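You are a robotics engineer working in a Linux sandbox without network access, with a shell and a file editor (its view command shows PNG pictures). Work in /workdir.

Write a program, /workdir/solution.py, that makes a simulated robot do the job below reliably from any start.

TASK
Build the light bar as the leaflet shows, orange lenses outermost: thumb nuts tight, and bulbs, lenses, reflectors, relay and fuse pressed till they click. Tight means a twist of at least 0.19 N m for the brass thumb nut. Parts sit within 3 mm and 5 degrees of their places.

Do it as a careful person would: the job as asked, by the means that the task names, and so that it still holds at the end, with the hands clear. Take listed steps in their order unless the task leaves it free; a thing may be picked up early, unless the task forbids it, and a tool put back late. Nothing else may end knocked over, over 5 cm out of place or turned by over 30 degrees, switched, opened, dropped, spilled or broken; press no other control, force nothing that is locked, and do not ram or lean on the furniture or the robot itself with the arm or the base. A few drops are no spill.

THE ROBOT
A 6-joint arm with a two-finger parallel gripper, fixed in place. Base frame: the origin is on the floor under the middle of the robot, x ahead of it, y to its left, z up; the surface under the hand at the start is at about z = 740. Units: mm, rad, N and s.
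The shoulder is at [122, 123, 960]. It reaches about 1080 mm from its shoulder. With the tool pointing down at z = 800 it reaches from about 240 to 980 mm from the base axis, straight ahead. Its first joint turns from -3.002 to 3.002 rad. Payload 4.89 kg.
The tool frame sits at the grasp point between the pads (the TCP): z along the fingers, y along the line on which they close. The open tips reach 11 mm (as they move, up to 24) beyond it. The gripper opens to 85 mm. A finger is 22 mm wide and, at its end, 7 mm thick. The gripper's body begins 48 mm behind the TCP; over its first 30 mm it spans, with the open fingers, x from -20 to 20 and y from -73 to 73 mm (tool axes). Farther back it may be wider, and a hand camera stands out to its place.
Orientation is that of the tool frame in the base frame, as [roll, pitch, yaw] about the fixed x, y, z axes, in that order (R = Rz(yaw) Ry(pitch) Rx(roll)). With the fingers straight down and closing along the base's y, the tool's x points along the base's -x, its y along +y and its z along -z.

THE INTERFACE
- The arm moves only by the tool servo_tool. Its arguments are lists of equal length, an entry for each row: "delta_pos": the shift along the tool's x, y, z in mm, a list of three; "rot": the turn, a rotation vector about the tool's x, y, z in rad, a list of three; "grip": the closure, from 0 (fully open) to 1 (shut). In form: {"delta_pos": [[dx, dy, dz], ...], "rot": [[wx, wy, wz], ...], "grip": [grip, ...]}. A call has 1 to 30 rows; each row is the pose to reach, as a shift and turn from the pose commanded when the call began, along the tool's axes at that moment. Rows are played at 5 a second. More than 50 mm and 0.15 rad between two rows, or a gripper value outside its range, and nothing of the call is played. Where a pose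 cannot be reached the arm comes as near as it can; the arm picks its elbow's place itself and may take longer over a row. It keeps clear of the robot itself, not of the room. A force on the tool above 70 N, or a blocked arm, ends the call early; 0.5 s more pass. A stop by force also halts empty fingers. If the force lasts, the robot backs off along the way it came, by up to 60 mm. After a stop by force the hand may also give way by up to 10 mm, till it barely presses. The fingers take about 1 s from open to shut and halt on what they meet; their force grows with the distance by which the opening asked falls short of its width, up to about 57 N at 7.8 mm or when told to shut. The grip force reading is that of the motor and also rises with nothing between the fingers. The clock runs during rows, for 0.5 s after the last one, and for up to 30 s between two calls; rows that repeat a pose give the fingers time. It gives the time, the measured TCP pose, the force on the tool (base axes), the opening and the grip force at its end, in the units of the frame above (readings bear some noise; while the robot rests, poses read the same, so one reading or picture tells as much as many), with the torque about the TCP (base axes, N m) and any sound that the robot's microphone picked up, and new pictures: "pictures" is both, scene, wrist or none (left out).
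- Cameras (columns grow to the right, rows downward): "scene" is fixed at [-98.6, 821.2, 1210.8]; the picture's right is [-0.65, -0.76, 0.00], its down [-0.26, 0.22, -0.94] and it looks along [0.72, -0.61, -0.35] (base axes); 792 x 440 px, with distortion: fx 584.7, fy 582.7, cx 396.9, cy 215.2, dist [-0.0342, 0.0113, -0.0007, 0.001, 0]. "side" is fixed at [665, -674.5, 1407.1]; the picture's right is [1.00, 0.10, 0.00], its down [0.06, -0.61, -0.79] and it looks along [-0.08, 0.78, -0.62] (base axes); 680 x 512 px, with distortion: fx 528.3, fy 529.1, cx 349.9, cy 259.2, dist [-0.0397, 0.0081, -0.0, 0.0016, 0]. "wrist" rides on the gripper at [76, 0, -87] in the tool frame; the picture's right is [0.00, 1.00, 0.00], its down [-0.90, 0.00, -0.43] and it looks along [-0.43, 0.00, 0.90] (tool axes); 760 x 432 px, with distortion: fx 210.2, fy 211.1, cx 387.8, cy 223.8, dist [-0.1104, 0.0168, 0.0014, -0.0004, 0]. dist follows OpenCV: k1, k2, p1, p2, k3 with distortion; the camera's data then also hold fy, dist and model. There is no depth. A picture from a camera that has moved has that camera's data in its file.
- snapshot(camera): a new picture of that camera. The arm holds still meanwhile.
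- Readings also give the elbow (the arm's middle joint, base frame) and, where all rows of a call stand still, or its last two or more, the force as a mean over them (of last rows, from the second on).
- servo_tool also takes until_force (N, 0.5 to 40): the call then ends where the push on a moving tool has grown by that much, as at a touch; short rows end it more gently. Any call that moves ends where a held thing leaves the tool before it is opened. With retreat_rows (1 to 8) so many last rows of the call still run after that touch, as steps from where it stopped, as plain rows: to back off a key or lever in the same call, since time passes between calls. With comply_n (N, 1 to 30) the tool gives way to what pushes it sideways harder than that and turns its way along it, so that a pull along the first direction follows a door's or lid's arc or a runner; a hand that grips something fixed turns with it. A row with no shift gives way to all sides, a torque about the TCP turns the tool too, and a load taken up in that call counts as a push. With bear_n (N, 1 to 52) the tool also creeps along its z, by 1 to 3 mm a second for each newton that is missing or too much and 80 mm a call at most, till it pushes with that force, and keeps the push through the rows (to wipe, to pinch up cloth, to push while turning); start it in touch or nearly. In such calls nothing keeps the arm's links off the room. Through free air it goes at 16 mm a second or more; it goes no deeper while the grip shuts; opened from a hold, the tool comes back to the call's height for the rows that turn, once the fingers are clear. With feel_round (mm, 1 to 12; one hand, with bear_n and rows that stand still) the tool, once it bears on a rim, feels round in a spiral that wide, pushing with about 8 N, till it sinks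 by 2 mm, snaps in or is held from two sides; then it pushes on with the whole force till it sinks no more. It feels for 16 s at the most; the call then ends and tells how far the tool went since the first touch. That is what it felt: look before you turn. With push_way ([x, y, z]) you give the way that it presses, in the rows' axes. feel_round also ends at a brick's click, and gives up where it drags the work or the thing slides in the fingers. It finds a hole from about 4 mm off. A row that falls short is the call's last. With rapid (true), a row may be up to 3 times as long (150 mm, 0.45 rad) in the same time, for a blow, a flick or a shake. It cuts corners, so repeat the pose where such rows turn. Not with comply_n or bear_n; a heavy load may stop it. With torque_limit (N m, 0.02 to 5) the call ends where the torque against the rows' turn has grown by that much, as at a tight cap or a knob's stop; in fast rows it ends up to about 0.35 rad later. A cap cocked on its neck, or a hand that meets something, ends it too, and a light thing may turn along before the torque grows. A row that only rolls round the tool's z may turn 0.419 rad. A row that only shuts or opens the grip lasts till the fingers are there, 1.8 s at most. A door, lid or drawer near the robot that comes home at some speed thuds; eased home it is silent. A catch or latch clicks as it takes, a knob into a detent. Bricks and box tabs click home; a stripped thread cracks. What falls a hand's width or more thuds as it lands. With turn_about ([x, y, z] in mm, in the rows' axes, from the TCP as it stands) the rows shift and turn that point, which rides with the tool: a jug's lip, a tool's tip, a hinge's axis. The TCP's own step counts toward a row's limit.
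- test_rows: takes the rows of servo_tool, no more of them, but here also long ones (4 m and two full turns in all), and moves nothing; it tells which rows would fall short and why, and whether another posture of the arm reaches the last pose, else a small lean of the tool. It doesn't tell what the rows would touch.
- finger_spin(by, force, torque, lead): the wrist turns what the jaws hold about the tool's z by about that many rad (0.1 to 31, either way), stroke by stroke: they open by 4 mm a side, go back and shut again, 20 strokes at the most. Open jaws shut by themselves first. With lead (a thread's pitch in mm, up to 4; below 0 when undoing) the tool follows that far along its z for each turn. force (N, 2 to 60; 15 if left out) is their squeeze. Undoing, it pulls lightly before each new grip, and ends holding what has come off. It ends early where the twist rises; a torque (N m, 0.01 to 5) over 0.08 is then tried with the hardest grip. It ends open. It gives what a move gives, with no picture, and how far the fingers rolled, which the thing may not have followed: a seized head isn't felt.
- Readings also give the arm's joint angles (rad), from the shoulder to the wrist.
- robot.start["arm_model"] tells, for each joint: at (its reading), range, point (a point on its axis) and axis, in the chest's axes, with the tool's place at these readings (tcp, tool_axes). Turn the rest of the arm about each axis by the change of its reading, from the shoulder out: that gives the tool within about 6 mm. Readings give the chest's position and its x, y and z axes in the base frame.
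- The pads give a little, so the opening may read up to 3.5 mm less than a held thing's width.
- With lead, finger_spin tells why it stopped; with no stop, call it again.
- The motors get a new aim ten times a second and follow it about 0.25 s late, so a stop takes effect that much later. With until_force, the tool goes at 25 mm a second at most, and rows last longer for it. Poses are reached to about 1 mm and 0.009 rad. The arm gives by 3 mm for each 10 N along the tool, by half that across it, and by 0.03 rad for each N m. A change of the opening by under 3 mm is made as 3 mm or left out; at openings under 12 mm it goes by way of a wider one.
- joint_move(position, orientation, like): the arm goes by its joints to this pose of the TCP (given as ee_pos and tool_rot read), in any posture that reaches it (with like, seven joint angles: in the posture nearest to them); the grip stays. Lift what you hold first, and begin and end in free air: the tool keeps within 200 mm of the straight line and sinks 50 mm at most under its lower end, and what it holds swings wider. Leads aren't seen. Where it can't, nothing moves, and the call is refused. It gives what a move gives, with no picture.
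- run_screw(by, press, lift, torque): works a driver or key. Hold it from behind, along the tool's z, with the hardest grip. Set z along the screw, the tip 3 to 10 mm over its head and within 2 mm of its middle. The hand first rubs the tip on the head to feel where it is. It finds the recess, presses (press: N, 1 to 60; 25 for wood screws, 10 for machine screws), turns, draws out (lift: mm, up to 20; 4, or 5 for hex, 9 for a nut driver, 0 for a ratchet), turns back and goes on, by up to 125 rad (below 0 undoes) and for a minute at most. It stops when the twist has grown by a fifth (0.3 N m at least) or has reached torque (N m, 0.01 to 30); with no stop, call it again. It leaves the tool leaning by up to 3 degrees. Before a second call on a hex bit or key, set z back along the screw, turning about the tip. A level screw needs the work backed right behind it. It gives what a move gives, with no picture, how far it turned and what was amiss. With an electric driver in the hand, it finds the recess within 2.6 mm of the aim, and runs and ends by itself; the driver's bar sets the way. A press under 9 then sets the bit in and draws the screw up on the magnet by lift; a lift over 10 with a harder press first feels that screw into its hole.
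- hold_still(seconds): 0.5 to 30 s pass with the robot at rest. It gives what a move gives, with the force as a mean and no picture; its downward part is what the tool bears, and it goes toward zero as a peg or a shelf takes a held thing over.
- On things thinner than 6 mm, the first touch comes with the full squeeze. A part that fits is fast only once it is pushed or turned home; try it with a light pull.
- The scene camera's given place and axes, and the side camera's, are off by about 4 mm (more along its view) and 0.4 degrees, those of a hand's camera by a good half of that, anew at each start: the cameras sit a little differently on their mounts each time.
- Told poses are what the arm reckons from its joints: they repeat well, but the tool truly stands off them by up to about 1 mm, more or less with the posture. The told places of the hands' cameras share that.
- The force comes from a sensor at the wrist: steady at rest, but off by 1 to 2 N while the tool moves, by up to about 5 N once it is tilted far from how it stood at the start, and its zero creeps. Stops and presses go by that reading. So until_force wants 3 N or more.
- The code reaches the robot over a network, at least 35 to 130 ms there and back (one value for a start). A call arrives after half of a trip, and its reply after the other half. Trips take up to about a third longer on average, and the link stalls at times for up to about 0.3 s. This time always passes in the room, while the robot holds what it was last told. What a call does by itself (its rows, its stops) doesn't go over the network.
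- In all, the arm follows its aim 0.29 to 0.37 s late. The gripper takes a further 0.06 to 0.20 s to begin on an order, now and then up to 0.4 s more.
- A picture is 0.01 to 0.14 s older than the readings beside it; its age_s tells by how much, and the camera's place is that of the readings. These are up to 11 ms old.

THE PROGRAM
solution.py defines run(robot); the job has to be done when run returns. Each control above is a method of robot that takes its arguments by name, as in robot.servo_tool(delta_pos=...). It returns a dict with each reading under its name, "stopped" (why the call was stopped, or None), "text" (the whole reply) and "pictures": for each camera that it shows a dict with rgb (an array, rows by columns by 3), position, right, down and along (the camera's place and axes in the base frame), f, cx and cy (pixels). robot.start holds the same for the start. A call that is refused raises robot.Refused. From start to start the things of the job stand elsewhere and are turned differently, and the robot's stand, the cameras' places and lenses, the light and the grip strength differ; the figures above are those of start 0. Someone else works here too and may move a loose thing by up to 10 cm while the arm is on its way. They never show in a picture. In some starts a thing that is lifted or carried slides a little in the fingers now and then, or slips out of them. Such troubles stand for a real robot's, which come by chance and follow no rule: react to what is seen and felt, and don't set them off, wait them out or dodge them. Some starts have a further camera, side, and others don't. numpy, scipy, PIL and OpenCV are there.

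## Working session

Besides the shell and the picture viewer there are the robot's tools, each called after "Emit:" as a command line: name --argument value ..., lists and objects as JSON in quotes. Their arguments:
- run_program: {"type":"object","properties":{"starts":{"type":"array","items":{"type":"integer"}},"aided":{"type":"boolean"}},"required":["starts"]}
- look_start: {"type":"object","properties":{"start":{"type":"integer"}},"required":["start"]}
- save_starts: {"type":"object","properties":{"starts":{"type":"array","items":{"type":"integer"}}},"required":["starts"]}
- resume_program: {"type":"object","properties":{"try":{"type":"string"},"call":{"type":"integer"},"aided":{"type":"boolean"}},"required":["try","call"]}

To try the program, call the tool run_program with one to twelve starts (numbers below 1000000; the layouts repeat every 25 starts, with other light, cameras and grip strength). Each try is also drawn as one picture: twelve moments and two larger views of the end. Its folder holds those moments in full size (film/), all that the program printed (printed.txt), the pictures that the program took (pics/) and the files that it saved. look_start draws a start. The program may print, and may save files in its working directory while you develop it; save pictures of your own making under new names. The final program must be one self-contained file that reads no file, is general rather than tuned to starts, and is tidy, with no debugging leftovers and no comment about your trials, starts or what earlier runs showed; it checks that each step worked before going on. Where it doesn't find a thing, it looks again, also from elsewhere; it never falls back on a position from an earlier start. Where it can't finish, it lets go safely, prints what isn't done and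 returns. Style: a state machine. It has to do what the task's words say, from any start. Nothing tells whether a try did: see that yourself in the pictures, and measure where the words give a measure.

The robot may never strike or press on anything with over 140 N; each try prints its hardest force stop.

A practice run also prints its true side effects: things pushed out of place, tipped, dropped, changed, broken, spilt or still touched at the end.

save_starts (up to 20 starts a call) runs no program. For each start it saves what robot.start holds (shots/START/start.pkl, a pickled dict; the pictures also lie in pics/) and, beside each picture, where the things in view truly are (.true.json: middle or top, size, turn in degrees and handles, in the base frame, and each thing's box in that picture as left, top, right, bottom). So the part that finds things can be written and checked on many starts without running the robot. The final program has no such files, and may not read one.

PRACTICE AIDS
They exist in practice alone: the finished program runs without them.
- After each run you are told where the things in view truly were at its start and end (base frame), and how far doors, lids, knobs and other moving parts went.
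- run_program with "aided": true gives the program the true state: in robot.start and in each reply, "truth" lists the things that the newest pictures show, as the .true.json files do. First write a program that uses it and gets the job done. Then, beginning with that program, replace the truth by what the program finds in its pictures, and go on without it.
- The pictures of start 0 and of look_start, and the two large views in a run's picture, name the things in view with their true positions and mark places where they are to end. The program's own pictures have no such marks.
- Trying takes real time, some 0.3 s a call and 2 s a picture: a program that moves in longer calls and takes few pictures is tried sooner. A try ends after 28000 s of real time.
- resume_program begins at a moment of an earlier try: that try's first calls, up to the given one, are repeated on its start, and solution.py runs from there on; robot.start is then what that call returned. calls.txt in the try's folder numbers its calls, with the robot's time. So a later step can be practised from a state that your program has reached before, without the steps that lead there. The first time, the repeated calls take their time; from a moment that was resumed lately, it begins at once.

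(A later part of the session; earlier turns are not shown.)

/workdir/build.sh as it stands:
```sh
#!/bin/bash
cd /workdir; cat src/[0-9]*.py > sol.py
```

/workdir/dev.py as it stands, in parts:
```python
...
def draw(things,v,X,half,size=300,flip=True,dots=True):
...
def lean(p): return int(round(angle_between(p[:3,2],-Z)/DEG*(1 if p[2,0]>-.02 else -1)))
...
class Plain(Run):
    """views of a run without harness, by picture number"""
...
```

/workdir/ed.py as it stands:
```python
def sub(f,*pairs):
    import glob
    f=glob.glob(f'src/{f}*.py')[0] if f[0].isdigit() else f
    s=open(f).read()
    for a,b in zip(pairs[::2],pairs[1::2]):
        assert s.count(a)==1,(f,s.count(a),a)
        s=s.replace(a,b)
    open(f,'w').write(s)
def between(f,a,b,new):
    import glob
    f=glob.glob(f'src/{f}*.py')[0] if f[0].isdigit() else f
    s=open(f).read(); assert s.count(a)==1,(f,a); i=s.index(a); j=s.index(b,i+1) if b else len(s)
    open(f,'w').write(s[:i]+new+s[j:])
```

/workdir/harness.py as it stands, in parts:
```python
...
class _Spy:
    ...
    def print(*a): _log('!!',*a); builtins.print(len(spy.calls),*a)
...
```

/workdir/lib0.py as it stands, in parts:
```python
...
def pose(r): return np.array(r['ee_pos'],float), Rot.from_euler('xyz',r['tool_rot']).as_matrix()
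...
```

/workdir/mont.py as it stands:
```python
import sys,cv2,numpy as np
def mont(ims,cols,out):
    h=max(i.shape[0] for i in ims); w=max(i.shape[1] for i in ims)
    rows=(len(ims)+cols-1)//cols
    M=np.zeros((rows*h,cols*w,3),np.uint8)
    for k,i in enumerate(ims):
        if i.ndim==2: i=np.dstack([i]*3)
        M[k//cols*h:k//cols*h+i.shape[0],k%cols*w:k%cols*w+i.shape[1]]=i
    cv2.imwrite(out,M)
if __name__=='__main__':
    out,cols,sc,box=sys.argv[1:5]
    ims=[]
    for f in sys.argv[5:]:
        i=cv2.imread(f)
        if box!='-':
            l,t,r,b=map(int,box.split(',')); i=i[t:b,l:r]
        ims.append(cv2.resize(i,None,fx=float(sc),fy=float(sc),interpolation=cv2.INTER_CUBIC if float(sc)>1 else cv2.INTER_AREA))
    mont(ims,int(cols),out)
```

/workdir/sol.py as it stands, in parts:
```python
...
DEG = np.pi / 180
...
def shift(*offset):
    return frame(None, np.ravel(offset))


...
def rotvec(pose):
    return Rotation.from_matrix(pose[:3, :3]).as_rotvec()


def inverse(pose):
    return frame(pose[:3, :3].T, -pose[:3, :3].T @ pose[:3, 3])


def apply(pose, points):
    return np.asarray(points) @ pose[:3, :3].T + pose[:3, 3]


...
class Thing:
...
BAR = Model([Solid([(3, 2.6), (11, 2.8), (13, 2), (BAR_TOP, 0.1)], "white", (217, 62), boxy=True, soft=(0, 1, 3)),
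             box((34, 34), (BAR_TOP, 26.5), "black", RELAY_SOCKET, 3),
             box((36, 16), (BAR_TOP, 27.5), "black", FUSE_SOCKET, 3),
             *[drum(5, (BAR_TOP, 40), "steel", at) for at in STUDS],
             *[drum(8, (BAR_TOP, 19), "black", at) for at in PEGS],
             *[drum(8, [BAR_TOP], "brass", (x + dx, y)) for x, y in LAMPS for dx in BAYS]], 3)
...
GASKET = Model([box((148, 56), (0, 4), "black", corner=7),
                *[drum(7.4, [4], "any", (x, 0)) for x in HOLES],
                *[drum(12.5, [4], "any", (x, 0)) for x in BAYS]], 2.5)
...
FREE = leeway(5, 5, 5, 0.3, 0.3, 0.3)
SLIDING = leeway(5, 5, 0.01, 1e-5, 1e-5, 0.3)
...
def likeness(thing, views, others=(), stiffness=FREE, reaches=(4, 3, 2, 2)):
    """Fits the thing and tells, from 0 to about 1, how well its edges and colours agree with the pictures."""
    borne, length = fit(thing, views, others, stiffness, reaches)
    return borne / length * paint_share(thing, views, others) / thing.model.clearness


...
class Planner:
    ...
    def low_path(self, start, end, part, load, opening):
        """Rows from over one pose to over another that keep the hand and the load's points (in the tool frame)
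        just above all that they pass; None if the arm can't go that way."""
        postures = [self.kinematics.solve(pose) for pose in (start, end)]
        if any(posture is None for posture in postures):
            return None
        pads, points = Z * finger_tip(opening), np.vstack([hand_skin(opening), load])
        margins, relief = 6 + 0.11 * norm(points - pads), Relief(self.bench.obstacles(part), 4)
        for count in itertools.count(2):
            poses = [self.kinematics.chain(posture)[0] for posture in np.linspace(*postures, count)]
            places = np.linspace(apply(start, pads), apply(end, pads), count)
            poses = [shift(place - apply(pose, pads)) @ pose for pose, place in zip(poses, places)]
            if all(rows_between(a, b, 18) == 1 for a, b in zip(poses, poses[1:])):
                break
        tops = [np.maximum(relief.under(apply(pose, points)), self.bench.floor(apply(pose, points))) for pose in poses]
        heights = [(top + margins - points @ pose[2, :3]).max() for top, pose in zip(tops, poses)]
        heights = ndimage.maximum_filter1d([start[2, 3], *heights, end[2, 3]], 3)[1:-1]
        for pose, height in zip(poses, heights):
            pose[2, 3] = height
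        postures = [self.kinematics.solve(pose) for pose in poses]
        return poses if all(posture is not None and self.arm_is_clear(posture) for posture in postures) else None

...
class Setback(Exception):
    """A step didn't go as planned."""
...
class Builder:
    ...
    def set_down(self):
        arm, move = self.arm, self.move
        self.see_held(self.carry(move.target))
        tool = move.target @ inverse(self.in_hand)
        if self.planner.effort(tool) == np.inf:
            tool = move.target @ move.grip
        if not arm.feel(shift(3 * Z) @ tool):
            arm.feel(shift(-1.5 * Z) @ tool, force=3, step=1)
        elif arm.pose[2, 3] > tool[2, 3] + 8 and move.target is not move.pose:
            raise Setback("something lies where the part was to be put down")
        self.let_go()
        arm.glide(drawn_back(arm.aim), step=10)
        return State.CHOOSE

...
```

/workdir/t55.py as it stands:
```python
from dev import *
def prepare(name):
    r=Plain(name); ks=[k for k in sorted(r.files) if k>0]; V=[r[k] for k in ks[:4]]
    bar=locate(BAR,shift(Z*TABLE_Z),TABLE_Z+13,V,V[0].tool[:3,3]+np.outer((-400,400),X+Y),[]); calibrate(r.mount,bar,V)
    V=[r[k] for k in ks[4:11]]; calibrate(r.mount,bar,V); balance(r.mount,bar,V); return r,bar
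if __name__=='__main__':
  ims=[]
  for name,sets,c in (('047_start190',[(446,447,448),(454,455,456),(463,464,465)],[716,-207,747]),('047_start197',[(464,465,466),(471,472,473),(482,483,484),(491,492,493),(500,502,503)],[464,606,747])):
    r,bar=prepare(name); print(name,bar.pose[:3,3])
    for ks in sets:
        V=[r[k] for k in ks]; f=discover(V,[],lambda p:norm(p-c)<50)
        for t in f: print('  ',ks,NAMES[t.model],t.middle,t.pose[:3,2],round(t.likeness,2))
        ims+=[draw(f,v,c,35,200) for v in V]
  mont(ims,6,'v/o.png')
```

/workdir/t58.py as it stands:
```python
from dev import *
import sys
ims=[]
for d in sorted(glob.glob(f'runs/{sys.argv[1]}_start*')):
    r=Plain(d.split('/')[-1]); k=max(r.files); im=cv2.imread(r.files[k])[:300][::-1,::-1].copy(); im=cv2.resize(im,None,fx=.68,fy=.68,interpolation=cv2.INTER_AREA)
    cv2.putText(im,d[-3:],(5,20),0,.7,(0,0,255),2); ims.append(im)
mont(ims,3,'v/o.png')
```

View /workdir/v/o.png

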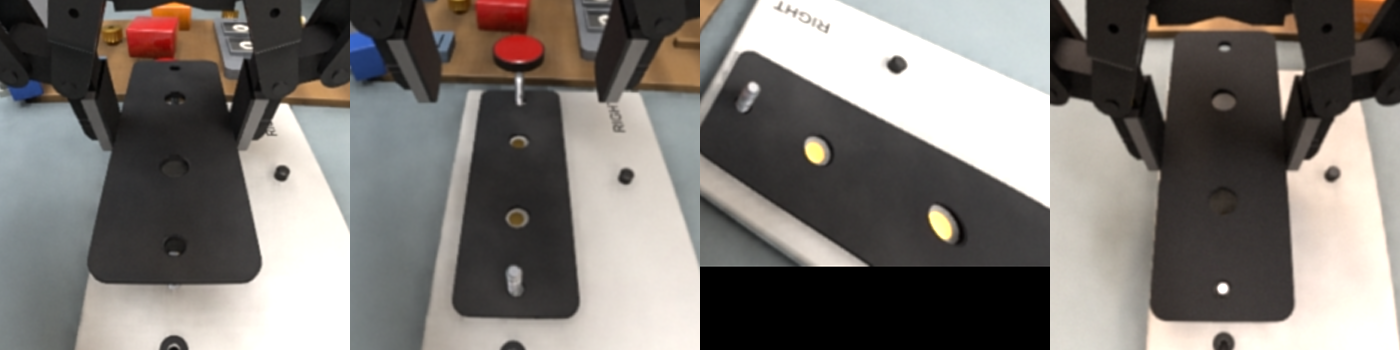

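```bash
cd /workdir && cat > t54.py <<'E'
from t55 import *
ims=[]
for name,k0 in (('054_start222',70),('054_start202',72)):
    r,bar=prepare(name); ks=[k for k in sorted(r.files) if k>=k0][:16]; print(name,'; '.join(f'{k}:{r[k].tool[0,3]:.0f},{r[k].tool[1,3]:.0f},{r[k].tool[2,3]:.0f}/{lean(r[k].tool)}' for k in ks))
    seat=bar.pose@shift(140,26,14); V=[r[k] for k in ks[2:5]]
    g=Thing(GASKET,seat); print(' gasket',likeness(g,V,(),FREE,(7,5,3,2)),apply(inverse(seat),g.pose[:3,3]),rotvec(inverse(seat)@g.pose)/DEG)
    b2=Thing(BAR,bar.pose); print(' bar',likeness(b2,V,[g],SLIDING,(7,5,3,2)),apply(inverse(bar.pose),b2.pose[:3,3]),rotvec(inverse(bar.pose)@b2.pose)/DEG)
    ims+=[draw([Thing(GASKET,seat)],r[k],seat[:3,3],100,350) for k in ks[1:5]]
mont(ims,4,'v/o.png')
E
OMP_NUM_THREADS=1 python t54.py
```

```text
054_start222 70:620,413,804/-15; 78:617,411,840/-15; 79:635,543,860/-22; 80:611,410,860/-22; 81:746,396,860/-22; 83:670,427,921/-22; 84:600,255,921/-22; 85:778,199,922/-22; 86:696,516,850/-22; 88:616,416,850/-22; 89:721,344,850/-22; 90:616,414,838/0; 96:616,415,838/0; 97:790,-12,850/-22; 98:686,-84,850/-22; 100:767,-182,907/-22
 gasket 1.4563292325774413 [-1.83  3.28  0.07] [0.63 0.14 0.94]
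 bar 1.408683852005226 [-1.37  1.76  0.01] [-0.   -0.    0.96]
054_start202 72:694,135,803/8; 81:687,133,836/7; 82:759,246,858/-22; 84:681,134,858/-22; 85:799,66,859/-22; 86:684,425,920/-22; 87:612,254,921/-22; 88:790,196,920/-22; 90:803,195,848/-22; 91:689,138,848/-22; 92:754,29,849/-22; 93:689,138,837/0; 99:689,137,837/0; 100:694,738,848/-22; 102:686,610,849/-22; 103:814,613,848/-22
 gasket 0.782466712447877 [ 0.04 -3.7   0.36] [ 0.2  -0.13  0.53]
 bar 0.9232781551903133 [-0.37 -2.29  0.01] [-0.   -0.   -0.71]
```

View /workdir/v/o.png

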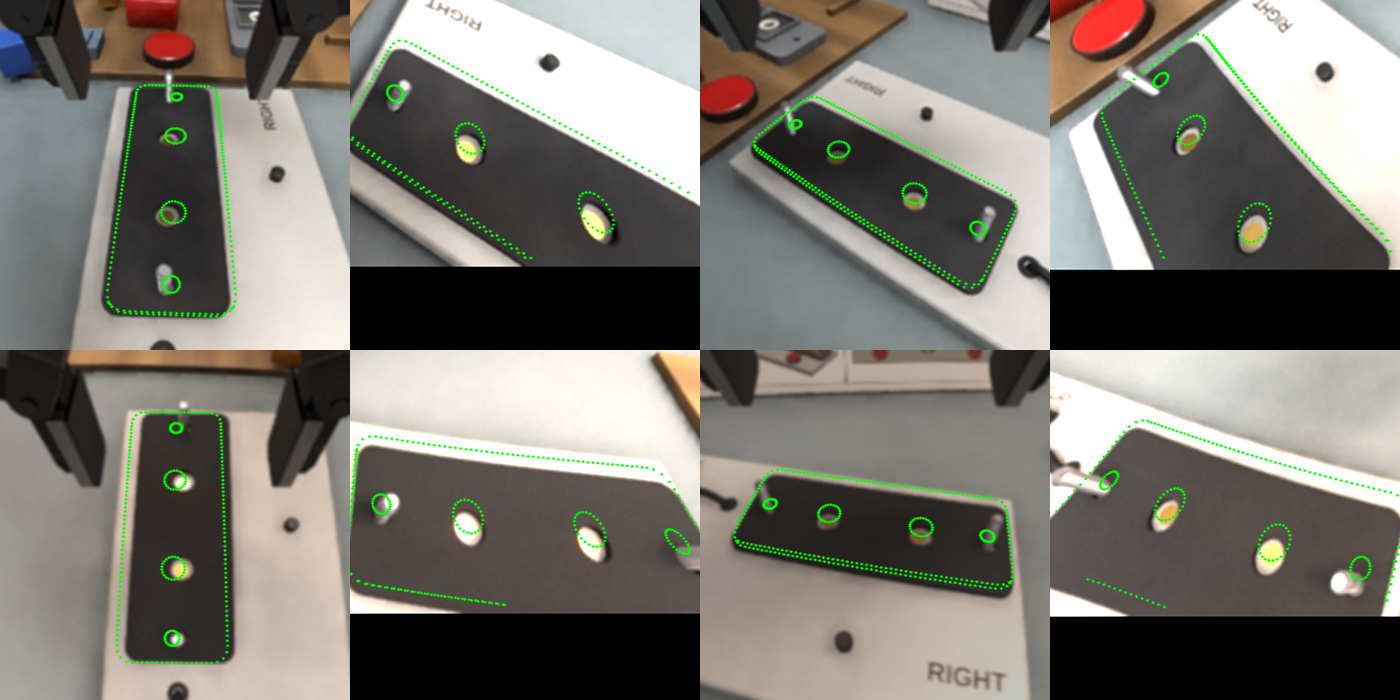

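```bash
cd /workdir && (OMP_NUM_THREADS=1 python t7.py 3 4 7 10 | tail -1) && cat > e9.py <<'E'
from ed import *
sub('65','''        just above all that they pass; None if the arm can't go that way."""''','''        just above all that they pass; None if the arm can't go that way. The rows sink only a little, so that
        the hand can't land hard on a thing that has been moved."""''',
'''        for pose, height in zip(poses, heights):
            pose[2, 3] = height
''','''        for pose, height, peak in zip(poses, heights, np.maximum.accumulate(heights)):
            pose[2, 3] = max(height, peak - 10)
''')
sub('80','''            raise Setback("something lies where the part was to be put down")''','''            self.bench.felt.append(apply(arm.pose @ self.in_hand, self.part.model.cloud))
            raise Setback("something lies where the part was to be put down")''')
E
python e9.py && ./build.sh && python lint.py && (OMP_NUM_THREADS=1 python t7.py 3 4 7 10 | cut -c1-260)
```

```text
{'gasket': (38, 40), 'back': (34, 38), 'nut': (24, 36), 'bulb': (24, 34), 'red lens': (30, 37), 'orange lens': (27, 33), 'reflector': (17, 36), 'relay': (28, 35), 'fuse': (15, 16)}
unknown attrs set()
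unused [] [] long lines 0
3 nut A4.5(48,-45,16); bul 6.6(-37,52,16); bul 6.0(-35,52,16); bul 8.2(35,-52,4) 13s
4 gas 7.5(53,52,16)s-12[-11.7    0.28   0.  ]; bul 7.8(38,-52,16); bul A3.7(6,7,4) 7.6(-38,52,16); bul 7.4(37,-52,4); bul A2.8(1,0,16) 7.5(-38,52,16) 18s
7 nut A4.7(50,-45,16); bul 7.8(53,-38,16); bul 6.6(50,-38,16); bul 6.6(36,-52,16) 12s
10 gas 6.1(46,45,19)s-5[-8.8   0.36  0.  ]; nut A3.0(-17,-15,16); bul 7.6(59,-30,16); none; fus 9.1(-47,45,4) 10s
{'gasket': (38, 40), 'back': (34, 38), 'nut': (27, 40), 'bulb': (27, 37), 'red lens': (30, 37), 'orange lens': (27, 33), 'reflector': (17, 38), 'relay': (29, 38), 'fuse': (15, 16)}
```

```bash
cd /workdir && cp sol.py solution.py && cp sol.py v/sol_055.py && cp -r src v/src_055 && diff v/sol_054.py solution.py
```

```text
1417c1417,1418
<         just above all that they pass; None if the arm can't go that way."""
---
>         just above all that they pass; None if the arm can't go that way. The rows sink only a little, so that
>         the hand can't land hard on a thing that has been moved."""
1432,1433c1433,1434
<         for pose, height in zip(poses, heights):
<             pose[2, 3] = height
---
>         for pose, height, peak in zip(poses, heights, np.maximum.accumulate(heights)):
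>             pose[2, 3] = max(height, peak - 10)
2044a2046
>             self.bench.felt.append(apply(arm.pose @ self.in_hand, self.part.model.cloud))
```

Emit:
run_program --starts '[200,203,206,207,208,212,213,216,218,219,220,221]'

```text
start 200: the program ran to its end; ended at 1278 s after 572 calls; force stops 0; side effects: none; picture: runs/055_start200/film.png
truly, at the start (base frame, mm): white light bar middle [701.0, 177.0, 760.0], turned -92.0 degrees; black gasket middle [825.0, 515.0, 759.0], turned -90.0 degrees; grey lamp back middle [740.0, 515.0, 756.0], turned -90.0 degrees; black gasket middle [836.0, -186.0, 759.0], turned -93.0 degrees; grey lamp back middle [751.0, -182.0, 757.0], turned -93.0 degrees; brass thumb nut middle [593.0, 589.0, 758.0], turned -90.0 degrees; led bulb middle [805.0, 631.0, 747.0], turned 85.0 degrees; brass thumb nut middle [604.0, 490.0, 758.0], turned 83.0 degrees; led bulb middle [541.0, 417.0, 756.0], turned 25.0 degrees; orange lens middle [659.0, 588.0, 763.0], turned -90.0 degrees; red lens middle [659.0, 515.0, 763.0], turned -90.0 degrees; round reflector middle [659.0, 442.0, 754.0], turned -90.0 degrees; blue relay middle [547.0, 458.0, 763.0], turned -176.0 degrees; brass thumb nut middle [539.0, -231.0, 758.0], turned -104.0 degrees; led bulb middle [564.0, -84.0, 756.0], turned -177.0 degrees; brass thumb nut middle [599.0, -120.0, 758.0], turned -94.0 degrees
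truly, at the end (base frame, mm): white light bar middle [701.0, 177.0, 760.0], turned -92.0 degrees; black gasket middle [731.0, 316.0, 756.0], turned -92.0 degrees; grey lamp back middle [731.0, 316.0, 765.0], turned -91.0 degrees; black gasket middle [724.0, 36.0, 756.0], turned -92.0 degrees; grey lamp back middle [723.0, 36.0, 765.0], turned -92.0 degrees; brass thumb nut middle [729.0, 254.0, 777.0], turned -128.0 degrees; led bulb middle [730.0, 290.0, 776.0], turned -17.0 degrees; brass thumb nut middle [733.0, 378.0, 777.0], turned 44.0 degrees; led bulb middle [732.0, 342.0, 776.0], turned -47.0 degrees; orange lens middle [732.0, 342.0, 783.0], turned -91.0 degrees; red lens middle [730.0, 290.0, 783.0], turned -91.0 degrees; round reflector middle [669.0, 318.0, 759.0], turned -96.0 degrees; blue relay middle [731.0, 176.0, 775.0], turned -92.0 degrees; brass thumb nut middle [725.0, 98.0, 777.0], turned -75.0 degrees; led bulb middle [723.0, 10.0, 776.0], turned 117.0 degrees; brass thumb nut middle [722.0, -26.0, 777.0], turned -111.0 degrees
The light bar is built.

start 203: the program ran to its end; ended at 1288 s after 576 calls; force stops 0; side effects: none; picture: runs/055_start203/film.png
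truly, at the start (base frame, mm): white light bar middle [778.0, 206.0, 760.0], turned -82.0 degrees; black gasket middle [825.0, 565.0, 759.0], turned -90.0 degrees; grey lamp back middle [740.0, 565.0, 756.0], turned -90.0 degrees; black gasket middle [825.0, -135.0, 759.0], turned -90.0 degrees; grey lamp back middle [740.0, -135.0, 757.0], turned -90.0 degrees; brass thumb nut middle [559.0, 651.0, 758.0], turned 38.0 degrees; led bulb middle [517.0, 549.0, 750.0], turned -150.0 degrees; brass thumb nut middle [593.0, 577.0, 758.0], turned -90.0 degrees; led bulb middle [499.0, 529.0, 747.0], turned -41.0 degrees; orange lens middle [659.0, 638.0, 763.0], turned -90.0 degrees; red lens middle [659.0, 565.0, 763.0], turned -90.0 degrees; round reflector middle [659.0, 492.0, 754.0], turned -90.0 degrees; blue relay middle [580.0, 451.0, 759.0], turned -79.0 degrees; brass thumb nut middle [756.0, -255.0, 752.0], turned -176.0 degrees; led bulb middle [625.0, -86.0, 756.0], turned -129.0 degrees; brass thumb nut middle [593.0, -168.0, 758.0], turned 123.0 degrees
truly, at the end (base frame, mm): white light bar middle [777.0, 206.0, 760.0], turned -82.0 degrees; black gasket middle [784.0, 348.0, 756.0], turned -82.0 degrees; grey lamp back middle [784.0, 348.0, 765.0], turned -82.0 degrees; black gasket middle [822.0, 70.0, 756.0], turned -82.0 degrees; grey lamp back middle [822.0, 70.0, 765.0], turned -82.0 degrees; brass thumb nut middle [792.0, 287.0, 777.0], turned -7.0 degrees; led bulb middle [781.0, 374.0, 776.0], turned -141.0 degrees; brass thumb nut middle [776.0, 409.0, 777.0], turned -113.0 degrees; led bulb middle [788.0, 322.0, 776.0], turned 23.0 degrees; orange lens middle [781.0, 374.0, 783.0], turned -82.0 degrees; red lens middle [788.0, 322.0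, 783.0], turned -82.0 degrees; round reflector middle [723.0, 340.0, 759.0], turned -90.0 degrees; blue relay middle [807.0, 209.0, 775.0], turned -82.0 degrees; brass thumb nut middle [830.0, 9.0, 777.0], turned -85.0 degrees; led bulb middle [825.0, 45.0, 776.0], turned 65.0 degrees; brass thumb nut middle [813.0, 132.0, 777.0], turned -175.0 degrees
The light bar is built.

start 206: the program ran to its end; ended at 1295 s after 598 calls; force stops 0; side effects: none; picture: runs/055_start206/film.png
truly, at the start (base frame, mm): white light bar middle [651.0, 368.0, 760.0], turned -91.0 degrees; black gasket middle [775.0, 715.0, 759.0], turned -90.0 degrees; grey lamp back middle [690.0, 715.0, 756.0], turned -90.0 degrees; black gasket middle [783.0, 11.0, 759.0], turned -93.0 degrees; grey lamp back middle [712.0, -14.0, 756.0], turned 87.0 degrees; brass thumb nut middle [543.0, 789.0, 758.0], turned -90.0 degrees; led bulb middle [489.0, 789.0, 756.0], turned 71.0 degrees; brass thumb nut middle [551.0, 697.0, 758.0], turned -128.0 degrees; led bulb middle [466.0, 695.0, 747.0], turned -165.0 degrees; orange lens middle [603.0, 827.0, 761.0], turned 19.0 degrees; red lens middle [609.0, 715.0, 763.0], turned -90.0 degrees; round reflector middle [609.0, 642.0, 754.0], turned -90.0 degrees; blue relay middle [493.0, 656.0, 763.0], turned 174.0 degrees; brass thumb nut middle [555.0, 97.0, 758.0], turned -93.0 degrees; led bulb middle [532.0, -3.0, 756.0], turned -15.0 degrees; brass thumb nut middle [552.0, 35.0, 758.0], turned -93.0 degrees
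truly, at the end (base frame, mm): white light bar middle [651.0, 368.0, 760.0], turned -91.0 degrees; black gasket middle [679.0, 508.0, 756.0], turned -91.0 degrees; grey lamp back middle [679.0, 508.0, 765.0], turned -91.0 degrees; black gasket middle [675.0, 228.0, 756.0], turned 89.0 degrees; grey lamp back middle [674.0, 228.0, 765.0], turned -91.0 degrees; brass thumb nut middle [675.0, 290.0, 777.0], turned -152.0 degrees; led bulb middle [678.0, 482.0, 776.0], turned 179.0 degrees; brass thumb nut middle [680.0, 570.0, 777.0], turned -154.0 degrees; led bulb middle [679.0, 534.0, 776.0], turned -166.0 degrees; orange lens middle [679.0, 534.0, 782.0], turned 89.0 degrees; red lens middle [678.0, 482.0, 783.0], turned -91.0 degrees; round reflector middle [617.0, 509.0, 759.0], turned -124.0 degrees; blue relay middle [681.0, 368.0, 775.0], turned 89.0 degrees; brass thumb nut middle [678.0, 446.0, 777.0], turned -78.0 degrees; led bulb middle [674.0, 202.0, 776.0], turned 45.0 degrees; brass thumb nut middle [673.0, 166.0, 777.0], turned -104.0 degrees
The light bar is built.

start 207: the program ran to its end; ended at 1286 s after 556 calls; force stops 0; side effects: none; picture: runs/055_start207/film.png
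truly, at the start (base frame, mm): white light bar middle [736.0, 172.0, 760.0], turned -89.0 degrees; black gasket middle [825.0, 515.0, 759.0], turned -90.0 degrees; grey lamp back middle [740.0, 515.0, 756.0], turned -90.0 degrees; black gasket middle [825.0, -185.0, 759.0], turned -90.0 degrees; grey lamp back middle [740.0, -185.0, 757.0], turned -90.0 degrees; brass thumb nut middle [594.0, 571.0, 758.0], turned -145.0 degrees; led bulb middle [545.0, 608.0, 756.0], turned -12.0 degrees; brass thumb nut middle [593.0, 527.0, 758.0], turned -90.0 degrees; led bulb middle [502.0, 526.0, 747.0], turned 170.0 degrees; orange lens middle [659.0, 588.0, 763.0], turned -90.0 degrees; red lens middle [659.0, 515.0, 763.0], turned -90.0 degrees; round reflector middle [659.0, 442.0, 754.0], turned -90.0 degrees; blue relay middle [585.0, 447.0, 768.0], turned -90.0 degrees; brass thumb nut middle [772.0, -307.0, 752.0], turned -7.0 degrees; led bulb middle [488.0, -161.0, 747.0], turned 9.0 degrees; brass thumb nut middle [593.0, -173.0, 758.0], turned -90.0 degrees
truly, at the end (base frame, mm): white light bar middle [735.0, 172.0, 760.0], turned -89.0 degrees; black gasket middle [759.0, 313.0, 756.0], turned -89.0 degrees; grey lamp back middle [759.0, 313.0, 765.0], turned -89.0 degrees; black gasket middle [763.0, 32.0, 756.0], turned -89.0 degrees; grey lamp back middle [763.0, 33.0, 765.0], turned -89.0 degrees; brass thumb nut middle [760.0, 251.0, 777.0], turned -177.0 degrees; led bulb middle [759.0, 287.0, 776.0], turned 136.0 degrees; brass thumb nut middle [758.0, 375.0, 777.0], turned -117.0 degrees; led bulb middle [758.0, 339.0, 776.0], turned 107.0 degrees; orange lens middle [758.0, 339.0, 783.0], turned -89.0 degrees; red lens middle [759.0, 287.0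, 783.0], turned -89.0 degrees; round reflector middle [697.0, 312.0, 759.0], turned -107.0 degrees; blue relay middle [765.0, 173.0, 775.0], turned -89.0 degrees; brass thumb nut middle [762.0, 95.0, 777.0], turned -77.0 degrees; led bulb middle [763.0, 7.0, 776.0], turned 66.0 degrees; brass thumb nut middle [764.0, -29.0, 777.0], turned -80.0 degrees
The light bar is built.

start 208: the program ran to its end; ended at 1233 s after 551 calls; force stops 1, the hardest at 70 N; side effects: none; picture: runs/055_start208/film.png
truly, at the start (base frame, mm): white light bar middle [564.0, 457.0, 760.0], turned -46.0 degrees; black gasket middle [396.0, 771.0, 759.0], turned -45.0 degrees; grey lamp back middle [336.0, 711.0, 757.0], turned -45.0 degrees; black gasket middle [891.0, 276.0, 759.0], turned -45.0 degrees; grey lamp back middle [831.0, 216.0, 757.0], turned -45.0 degrees; brass thumb nut middle [267.0, 447.0, 749.0], turned -34.0 degrees; led bulb middle [189.0, 581.0, 756.0], turned -97.0 degrees; brass thumb nut middle [223.0, 615.0, 758.0], turned -45.0 degrees; led bulb middle [233.0, 552.0, 756.0], turned -61.0 degrees; orange lens middle [166.0, 664.0, 763.0], turned -38.0 degrees; red lens middle [279.0, 653.0, 763.0], turned -45.0 degrees; round reflector middle [320.0, 602.0, 754.0], turned -63.0 degrees; blue relay middle [209.0, 726.0, 763.0], turned 151.0 degrees; brass thumb nut middle [670.0, 173.0, 758.0], turned -86.0 degrees; led bulb middle [655.0, 39.0, 747.0], turned -120.0 degrees; brass thumb nut middle [718.0, 120.0, 758.0], turned -45.0 degrees
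truly, at the end (base frame, mm): white light bar middle [564.0, 457.0, 760.0], turned -45.0 degrees; black gasket middle [484.0, 575.0, 756.0], turned 135.0 degrees; grey lamp back middle [484.0, 575.0, 765.0], turned 135.0 degrees; black gasket middle [681.0, 375.0, 756.0], turned -46.0 degrees; grey lamp back middle [681.0, 375.0, 765.0], turned -45.0 degrees; brass thumb nut middle [528.0, 531.0, 777.0], turned -51.0 degrees; led bulb middle [503.0, 556.0, 776.0], turned 128.0 degrees; brass thumb nut middle [441.0, 619.0, 777.0], turned -79.0 degrees; led bulb middle [466.0, 593.0, 776.0], turned -30.0 degrees; orange lens middle [466.0, 593.0, 783.0], turned 135.0 degrees; red lens middle [503.0, 556.0, 783.0], turned 135.0 degrees; round reflector middle [440.0, 531.0, 759.0], turned -79.0 degrees; blue relay middle [586.0, 477.0, 775.0], turned -45.0 degrees; brass thumb nut middle [724.0, 331.0, 777.0], turned -91.0 degrees; led bulb middle [662.0, 394.0, 776.0], turned -52.0 degrees; brass thumb nut middle [637.0, 419.0, 777.0], turned -20.0 degrees
The light bar is built.

start 212: the program ran to its end; ended at 1507 s after 658 calls; force stops 0; side effects: none; picture: runs/055_start212/film.png
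truly, at the start (base frame, mm): white light bar middle [687.0, 203.0, 760.0], turned -120.0 degrees; black gasket middle [825.0, 556.0, 759.0], turned -91.0 degrees; grey lamp back middle [740.0, 557.0, 756.0], turned -91.0 degrees; black gasket middle [825.0, -135.0, 759.0], turned -90.0 degrees; grey lamp back middle [740.0, -135.0, 757.0], turned -90.0 degrees; brass thumb nut middle [568.0, 657.0, 758.0], turned 66.0 degrees; led bulb middle [512.0, 507.0, 747.0], turned 165.0 degrees; brass thumb nut middle [593.0, 571.0, 758.0], turned -91.0 degrees; led bulb middle [554.0, 522.0, 756.0], turned -179.0 degrees; orange lens middle [660.0, 631.0, 763.0], turned -91.0 degrees; red lens middle [659.0, 558.0, 763.0], turned -91.0 degrees; round reflector middle [661.0, 497.0, 754.0], turned 90.0 degrees; blue relay middle [538.0, 471.0, 763.0], turned -179.0 degrees; brass thumb nut middle [628.0, -70.0, 758.0], turned -165.0 degrees; led bulb middle [610.0, -162.0, 756.0], turned 131.0 degrees; brass thumb nut middle [600.0, -309.0, 749.0], turned 149.0 degrees
truly, at the end (base frame, mm): white light bar middle [682.0, 201.0, 760.0], turned -119.0 degrees; black gasket middle [774.0, 311.0, 756.0], turned -119.0 degrees; grey lamp back middle [773.0, 311.0, 765.0], turned -119.0 degrees; black gasket middle [637.0, 66.0, 756.0], turned 61.0 degrees; grey lamp back middle [637.0, 67.0, 765.0], turned 61.0 degrees; brass thumb nut middle [667.0, 121.0, 777.0], turned 16.0 degrees; led bulb middle [760.0, 288.0, 776.0], turned 121.0 degrees; brass thumb nut middle [803.0, 365.0, 777.0], turned -122.0 degrees; led bulb middle [786.0, 334.0, 776.0], turned -133.0 degrees; orange lens middle [786.0, 334.0, 783.0], turned -118.0 degrees; red lens middle [760.0,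 288.0, 783.0], turned -118.0 degrees; round reflector middle [719.0, 341.0, 759.0], turned 48.0 degrees; blue relay middle [709.0, 187.0, 775.0], turned 61.0 degrees; brass thumb nut middle [743.0, 257.0, 777.0], turned -145.0 degrees; led bulb middle [624.0, 44.0, 776.0], turned 45.0 degrees; brass thumb nut middle [607.0, 12.0, 777.0], turned 158.0 degrees
fuse: the part doesn't go onto its seat
The light bar is built.

start 213: the program ran to its end; ended at 1218 s after 549 calls; force stops 0; side effects: none; picture: runs/055_start213/film.png
truly, at the start (base frame, mm): white light bar middle [717.0, 221.0, 760.0], turned -101.0 degrees; black gasket middle [825.0, 565.0, 759.0], turned -90.0 degrees; grey lamp back middle [740.0, 565.0, 756.0], turned -90.0 degrees; black gasket middle [825.0, -135.0, 759.0], turned -90.0 degrees; grey lamp back middle [740.0, -135.0, 756.0], turned -90.0 degrees; brass thumb nut middle [593.0, 639.0, 758.0], turned -90.0 degrees; led bulb middle [547.0, 474.0, 756.0], turned -150.0 degrees; brass thumb nut middle [602.0, 551.0, 758.0], turned -19.0 degrees; led bulb middle [539.0, 653.0, 756.0], turned 91.0 degrees; orange lens middle [671.0, 664.0, 763.0], turned -15.0 degrees; red lens middle [667.0, 558.0, 763.0], turned 118.0 degrees; round reflector middle [659.0, 492.0, 754.0], turned -90.0 degrees; blue relay middle [808.0, 694.0, 754.0], turned 101.0 degrees; brass thumb nut middle [593.0, -61.0, 758.0], turned -90.0 degrees; led bulb middle [557.0, -191.0, 756.0], turned 19.0 degrees; brass thumb nut middle [608.0, -143.0, 758.0], turned -6.0 degrees
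truly, at the end (base frame, mm): white light bar middle [716.0, 221.0, 760.0], turned -101.0 degrees; black gasket middle [769.0, 354.0, 756.0], turned -101.0 degrees; grey lamp back middle [769.0, 353.0, 765.0], turned -101.0 degrees; black gasket middle [715.0, 79.0, 756.0], turned 79.0 degrees; grey lamp back middle [714.0, 79.0, 765.0], turned 79.0 degrees; brass thumb nut middle [757.0, 292.0, 777.0], turned -118.0 degrees; led bulb middle [774.0, 378.0, 776.0], turned -175.0 degrees; brass thumb nut middle [780.0, 414.0, 777.0], turned -39.0 degrees; led bulb middle [764.0, 327.0, 776.0], turned -162.0 degrees; orange lens middle [773.0, 379.0, 783.0], turned 79.0 degrees; red lens middle [763.0, 328.0, 783.0], turned 79.0 degrees; round reflector middle [708.0, 365.0, 759.0], turned -115.0 degrees; blue relay middle [746.0, 216.0, 775.0], turned 79.0 degrees; brass thumb nut middle [703.0, 18.0, 777.0], turned -89.0 degrees; led bulb middle [720.0, 104.0, 776.0], turned -86.0 degrees; brass thumb nut middle [726.0, 139.0, 777.0], turned 5.0 degrees
The light bar is built.

start 216: the program ran to its end; ended at 1563 s after 653 calls; force stops 0; side effects: none; picture: runs/055_start216/film.png
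truly, at the start (base frame, mm): white light bar middle [714.0, 354.0, 760.0], turned -90.0 degrees; black gasket middle [825.0, 715.0, 759.0], turned -90.0 degrees; grey lamp back middle [740.0, 715.0, 757.0], turned -90.0 degrees; black gasket middle [825.0, 15.0, 759.0], turned -90.0 degrees; grey lamp back middle [740.0, 15.0, 757.0], turned -90.0 degrees; brass thumb nut middle [541.0, 832.0, 752.0], turned -180.0 degrees; led bulb middle [518.0, 745.0, 747.0], turned 165.0 degrees; brass thumb nut middle [589.0, 694.0, 758.0], turned 155.0 degrees; led bulb middle [572.0, 735.0, 756.0], turned 39.0 degrees; orange lens middle [621.0, 813.0, 763.0], turned 66.0 degrees; red lens middle [659.0, 715.0, 763.0], turned -90.0 degrees; round reflector middle [659.0, 642.0, 754.0], turned -90.0 degrees; blue relay middle [549.0, 645.0, 763.0], turned -158.0 degrees; brass thumb nut middle [590.0, 125.0, 750.0], turned -165.0 degrees; led bulb middle [525.0, 132.0, 747.0], turned 88.0 degrees; brass thumb nut middle [585.0, 48.0, 758.0], turned -103.0 degrees
truly, at the end (base frame, mm): white light bar middle [708.0, 348.0, 760.0], turned -90.0 degrees; black gasket middle [735.0, 487.0, 756.0], turned -91.0 degrees; grey lamp back middle [735.0, 488.0, 765.0], turned -91.0 degrees; black gasket middle [733.0, 208.0, 756.0], turned 90.0 degrees; grey lamp back middle [733.0, 208.0, 765.0], turned 90.0 degrees; brass thumb nut middle [734.0, 270.0, 777.0], turned -92.0 degrees; led bulb middle [735.0, 462.0, 776.0], turned 179.0 degrees; brass thumb nut middle [735.0, 550.0, 777.0], turned 125.0 degrees; led bulb middle [735.0, 514.0, 776.0], turned -105.0 degrees; orange lens middle [735.0, 514.0, 783.0], turned 90.0 degrees; red lens middle [735.0, 462.0, 783.0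], turned -91.0 degrees; round reflector middle [673.0, 488.0, 759.0], turned -116.0 degrees; blue relay middle [738.0, 348.0, 775.0], turned -90.0 degrees; brass thumb nut middle [734.0, 426.0, 777.0], turned -153.0 degrees; led bulb middle [733.0, 182.0, 776.0], turned -30.0 degrees; brass thumb nut middle [733.0, 146.0, 777.0], turned -111.0 degrees
left gasket: the part isn't in its place
left lamp back: the part has slipped out
The light bar is built.

start 218: the program ran to its end; ended at 1342 s after 568 calls; force stops 0; side effects: none; picture: runs/055_start218/film.png
truly, at the start (base frame, mm): white light bar middle [678.0, 273.0, 760.0], turned -95.0 degrees; black gasket middle [782.0, 619.0, 759.0], turned -92.0 degrees; grey lamp back middle [697.0, 622.0, 757.0], turned -92.0 degrees; black gasket middle [781.0, -79.0, 759.0], turned -86.0 degrees; grey lamp back middle [704.0, -118.0, 756.0], turned -80.0 degrees; brass thumb nut middle [549.0, 507.0, 749.0], turned 45.0 degrees; led bulb middle [470.0, 602.0, 747.0], turned -176.0 degrees; brass thumb nut middle [550.0, 640.0, 758.0], turned -92.0 degrees; led bulb middle [479.0, 699.0, 747.0], turned 175.0 degrees; orange lens middle [565.0, 701.0, 763.0], turned -80.0 degrees; red lens middle [619.0, 633.0, 763.0], turned 168.0 degrees; round reflector middle [613.0, 552.0, 754.0], turned -92.0 degrees; blue relay middle [504.0, 552.0, 763.0], turned -168.0 degrees; brass thumb nut middle [525.0, -71.0, 759.0], turned 159.0 degrees; led bulb middle [541.0, -120.0, 756.0], turned -54.0 degrees; brass thumb nut middle [516.0, -183.0, 758.0], turned -176.0 degrees
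truly, at the end (base frame, mm): white light bar middle [678.0, 273.0, 760.0], turned -96.0 degrees; black gasket middle [717.0, 410.0, 756.0], turned -95.0 degrees; grey lamp back middle [717.0, 410.0, 765.0], turned -96.0 degrees; black gasket middle [690.0, 130.0, 756.0], turned 84.0 degrees; grey lamp back middle [690.0, 131.0, 765.0], turned 84.0 degrees; brass thumb nut middle [723.0, 471.0, 777.0], turned -19.0 degrees; led bulb middle [719.0, 435.0, 776.0], turned -171.0 degrees; brass thumb nut middle [711.0, 348.0, 777.0], turned -115.0 degrees; led bulb middle [714.0, 384.0, 776.0], turned 54.0 degrees; orange lens middle [719.0, 435.0, 783.0], turned -96.0 degrees; red lens middle [714.0, 384.0, 783.0], turned -95.0 degrees; round reflector middle [655.0, 415.0, 759.0], turned -123.0 degrees; blue relay middle [707.0, 270.0, 775.0], turned 84.0 degrees; brass thumb nut middle [684.0, 69.0, 777.0], turned 170.0 degrees; led bulb middle [688.0, 105.0, 776.0], turned 70.0 degrees; brass thumb nut middle [696.0, 193.0, 777.0], turned -157.0 degrees
The light bar is built.

start 219: the program ran to its end; ended at 1635 s after 724 calls; force stops 0; side effects: none; picture: runs/055_start219/film.png
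truly, at the start (base frame, mm): white light bar middle [650.0, 205.0, 760.0], turned -90.0 degrees; black gasket middle [776.0, 559.0, 759.0], turned -91.0 degrees; grey lamp back middle [691.0, 561.0, 756.0], turned -91.0 degrees; black gasket middle [775.0, -135.0, 759.0], turned -90.0 degrees; grey lamp back middle [690.0, -135.0, 757.0], turned -90.0 degrees; brass thumb nut middle [548.0, 662.0, 758.0], turned 176.0 degrees; led bulb middle [487.0, 526.0, 756.0], turned 19.0 degrees; brass thumb nut middle [554.0, 549.0, 758.0], turned 55.0 degrees; led bulb middle [472.0, 644.0, 750.0], turned 152.0 degrees; orange lens middle [601.0, 648.0, 763.0], turned -79.0 degrees; red lens middle [610.0, 562.0, 763.0], turned -91.0 degrees; round reflector middle [582.0, 487.0, 754.0], turned 151.0 degrees; blue relay middle [482.0, 476.0, 763.0], turned -167.0 degrees; brass thumb nut middle [544.0, -110.0, 758.0], turned -139.0 degrees; led bulb middle [463.0, -72.0, 747.0], turned 179.0 degrees; brass thumb nut middle [553.0, -258.0, 749.0], turned -54.0 degrees
truly, at the end (base frame, mm): white light bar middle [647.0, 172.0, 760.0], turned -90.0 degrees; black gasket middle [673.0, 312.0, 756.0], turned -90.0 degrees; grey lamp back middle [674.0, 312.0, 765.0], turned -90.0 degrees; black gasket middle [672.0, 33.0, 756.0], turned -90.0 degrees; grey lamp back middle [673.0, 33.0, 765.0], turned -90.0 degrees; brass thumb nut middle [673.0, 250.0, 777.0], turned 150.0 degrees; led bulb middle [674.0, 338.0, 776.0], turned -45.0 degrees; brass thumb nut middle [674.0, 374.0, 777.0], turned 28.0 degrees; led bulb middle [673.0, 286.0, 776.0], turned 135.0 degrees; orange lens middle [674.0, 338.0, 783.0], turned -90.0 degrees; red lens middle [673.0, 286.0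, 783.0], turned -90.0 degrees; round reflector middle [612.0, 313.0, 759.0], turned 140.0 degrees; blue relay middle [677.0, 173.0, 775.0], turned -90.0 degrees; brass thumb nut middle [673.0, -30.0, 777.0], turned -143.0 degrees; led bulb middle [673.0, 6.0, 776.0], turned -15.0 degrees; brass thumb nut middle [673.0, 94.0, 777.0], turned 2.0 degrees
left gasket: the part isn't in its place
left lamp back: the fingers met something on their way down
left lamp back: the part has slipped out
right outer bulb: the fingers met something on their way down
right outer bulb: the fingers met something on their way down
left orange lens: the part isn't fast yet
left orange lens: the part met something above its seat
left orange lens: the part met something above its seat
left orange lens: the fingers missed the part
left orange lens: the part is no longer where it was seen
left orange lens: the part met something above its seat
The light bar is built.

start 220: the program ran to its end; ended at 1441 s after 637 calls; force stops 0; side effects: none; picture: runs/055_start220/film.png
truly, at the start (base frame, mm): white light bar middle [477.0, 515.0, 760.0], turned -45.0 degrees; black gasket middle [325.0, 841.0, 759.0], turned -45.0 degrees; grey lamp back middle [265.0, 781.0, 757.0], turned -45.0 degrees; black gasket middle [817.0, 350.0, 759.0], turned -44.0 degrees; grey lamp back middle [758.0, 288.0, 756.0], turned -44.0 degrees; brass thumb nut middle [168.0, 847.0, 752.0], turned -136.0 degrees; led bulb middle [53.0, 702.0, 756.0], turned 119.0 degrees; brass thumb nut middle [164.0, 665.0, 758.0], turned -159.0 degrees; led bulb middle [192.0, 868.0, 747.0], turned 141.0 degrees; orange lens middle [123.0, 714.0, 763.0], turned -141.0 degrees; red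 lens middle [208.0, 724.0, 763.0], turned -45.0 degrees; round reflector middle [260.0, 672.0, 754.0], turned -45.0 degrees; blue relay middle [166.0, 584.0, 763.0], turned -154.0 degrees; brass thumb nut middle [603.0, 234.0, 758.0], turned -44.0 degrees; led bulb middle [549.0, 147.0, 747.0], turned 8.0 degrees; brass thumb nut middle [643.0, 164.0, 758.0], turned 139.0 degrees
truly, at the end (base frame, mm): white light bar middle [477.0, 515.0, 760.0], turned -45.0 degrees; black gasket middle [396.0, 633.0, 756.0], turned -45.0 degrees; grey lamp back middle [397.0, 633.0, 765.0], turned -46.0 degrees; black gasket middle [594.0, 433.0, 756.0], turned -45.0 degrees; grey lamp back middle [594.0, 434.0, 765.0], turned -45.0 degrees; brass thumb nut middle [441.0, 589.0, 777.0], turned -132.0 degrees; led bulb middle [415.0, 615.0, 776.0], turned 119.0 degrees; brass thumb nut middle [354.0, 677.0, 777.0], turned 83.0 degrees; led bulb middle [379.0, 652.0, 776.0], turned -90.0 degrees; orange lens middle [379.0, 652.0, 783.0], turned -45.0 degrees; red lens middle [415.0, 615.0, 783.0], turned -46.0 degrees; round reflector middle [353.0, 590.0, 759.0], turned -67.0 degrees; blue relay middle [499.0, 536.0, 775.0], turned -45.0 degrees; brass thumb nut middle [637.0, 390.0, 777.0], turned -30.0 degrees; led bulb middle [576.0, 452.0, 776.0], turned -165.0 degrees; brass thumb nut middle [550.0, 478.0, 777.0], turned 89.0 degrees
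left outer thumb nut: stopped in row 7: the held thing left the tool
left outer thumb nut: the fingers met something on their way down
The light bar is built.

start 221: the program ran to its end; ended at 1426 s after 610 calls; force stops 0; side effects: none; picture: runs/055_start221/film.png
truly, at the start (base frame, mm): white light bar middle [685.0, 273.0, 760.0], turned -94.0 degrees; black gasket middle [782.0, 621.0, 759.0], turned -89.0 degrees; grey lamp back middle [697.0, 621.0, 757.0], turned -89.0 degrees; black gasket middle [775.0, -85.0, 759.0], turned -90.0 degrees; grey lamp back middle [690.0, -85.0, 757.0], turned -90.0 degrees; brass thumb nut middle [444.0, 700.0, 749.0], turned 34.0 degrees; led bulb middle [631.0, 664.0, 756.0], turned 152.0 degrees; brass thumb nut middle [556.0, 597.0, 758.0], turned -90.0 degrees; led bulb middle [527.0, 648.0, 756.0], turned 131.0 degrees; orange lens middle [609.0, 724.0, 763.0], turned 31.0 degrees; red lens middle [616.0, 620.0, 763.0], turned -89.0 degrees; round reflector middle [617.0, 547.0, 754.0], turned -89.0 degrees; blue relay middle [492.0, 546.0, 763.0], turned -179.0 degrees; brass thumb nut middle [600.0, -176.0, 758.0], turned -13.0 degrees; led bulb middle [547.0, 32.0, 747.0], turned 53.0 degrees; brass thumb nut middle [465.0, -136.0, 752.0], turned -89.0 degrees
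truly, at the end (base frame, mm): white light bar middle [685.0, 273.0, 760.0], turned -94.0 degrees; black gasket middle [719.0, 411.0, 756.0], turned -94.0 degrees; grey lamp back middle [720.0, 411.0, 765.0], turned -94.0 degrees; black gasket middle [701.0, 132.0, 756.0], turned 86.0 degrees; grey lamp back middle [701.0, 131.0, 765.0], turned 86.0 degrees; brass thumb nut middle [716.0, 349.0, 777.0], turned -88.0 degrees; led bulb middle [722.0, 437.0, 776.0], turned -49.0 degrees; brass thumb nut middle [724.0, 473.0, 777.0], turned -113.0 degrees; led bulb middle [718.0, 385.0, 776.0], turned -174.0 degrees; orange lens middle [722.0, 437.0, 783.0], turned 86.0 degrees; red lens middle [718.0, 385.0, 783.0], turned -94.0 degrees; round reflector middle [658.0, 415.0, 759.0], turned -115.0 degrees; blue relay middle [715.0, 271.0, 775.0], turned 86.0 degrees; brass thumb nut middle [697.0, 70.0, 777.0], turned -1.0 degrees; led bulb middle [700.0, 105.0, 776.0], turned 131.0 degrees; brass thumb nut middle [705.0, 193.0, 777.0], turned -105.0 degrees
The light bar is built.
```

```bash
cd /workdir && cmp solution.py v/sol_055.py && OMP_NUM_THREADS=1 python t58.py 055 && cat > t53.py <<'E'
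from dev import *
r=Plain('055_start219'); ks=sorted(r.files)
f=lambda K:'; '.join(f'{k}:{r[k].tool[0,3]:.0f},{r[k].tool[1,3]:.0f},{r[k].tool[2,3]:.0f}/{lean(r[k].tool)}' for k in K)
print(f([k for k in ks if 44<k<135])); print(); print(f([k for k in ks if 545<k<665]))
E
OMP_NUM_THREADS=1 python t53.py
```

```text
45:791,682,852/-22; 46:771,555,852/-22; 47:898,545,851/-22; 48:776,557,839/-8; 54:674,344,811/-7; 55:674,344,802/-8; 63:667,338,837/-8; 64:704,468,858/-21; 65:664,339,858/-22; 67:797,308,857/-22; 68:685,351,919/-22; 69:598,187,919/-22; 70:769,113,919/-22; 71:762,433,848/-22; 73:670,345,848/-22; 74:764,259,847/-22; 75:667,342,837/0; 81:667,343,837/0; 82:877,-67,850/-22; 84:768,-134,851/-22; 85:845,-237,906/-22; 86:774,-138,838/8; 91:673,61,811/7; 92:674,61,801/7; 97:673,62,839/7; 98:700,683,849/-22; 99:687,556,849/-22; 100:815,554,849/-22; 101:691,560,837/0; 105:758,664,848/-22; 106:686,558,848/-22; 107:796,496,848/-22; 108:690,534,837/0; 115:639,673,848/-22; 116:689,556,849/-22; 118:802,614,848/-22; 119:690,546,837/0; 123:668,330,817/0; 125:668,329,806/0; 129:668,330,837/0; 130:794,-69,849/-22; 131:683,-134,849/-22; 132:757,-238,906/-22; 134:689,-135,836/0

546:712,673,838/-22; 548:601,647,837/1; 552:666,369,835/0; 553:666,374,816/1; 578:668,373,861/0; 579:684,353,919/-22; 580:596,189,919/-22; 581:767,115,918/-22; 582:756,449,846/-22; 584:685,376,846/-22; 585:762,311,846/-22; 586:662,350,840/41; 590:674,357,842/-45; 591:674,357,829/-48; 593:663,365,843/41; 599:649,496,839/-22; 600:673,397,840/-22; 601:768,429,839/-22; 602:658,388,838/10; 606:673,339,836/8; 607:672,339,809/1; 609:662,387,824/10; 615:705,493,845/-22; 616:679,395,846/-22; 617:779,377,845/-22; 618:653,419,837/49; 623:751,454,839/-22; 624:682,382,839/-22; 625:759,318,839/-22; 626:654,419,839/49; 627:650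,494,839/-22; 628:674,396,840/-22; 629:770,428,839/-22; 630:706,492,839/-22; 631:681,394,839/-22; 632:780,377,839/-22; 633:657,383,838/13; 637:673,338,833/0; 638:674,333,811/-3; 640:662,383,828/13; 646:752,459,843/-22; 647:682,385,843/-22; 648:761,322,843/-22; 649:656,388,839/17; 653:674,336,837/-8; 654:673,336,808/-8
```

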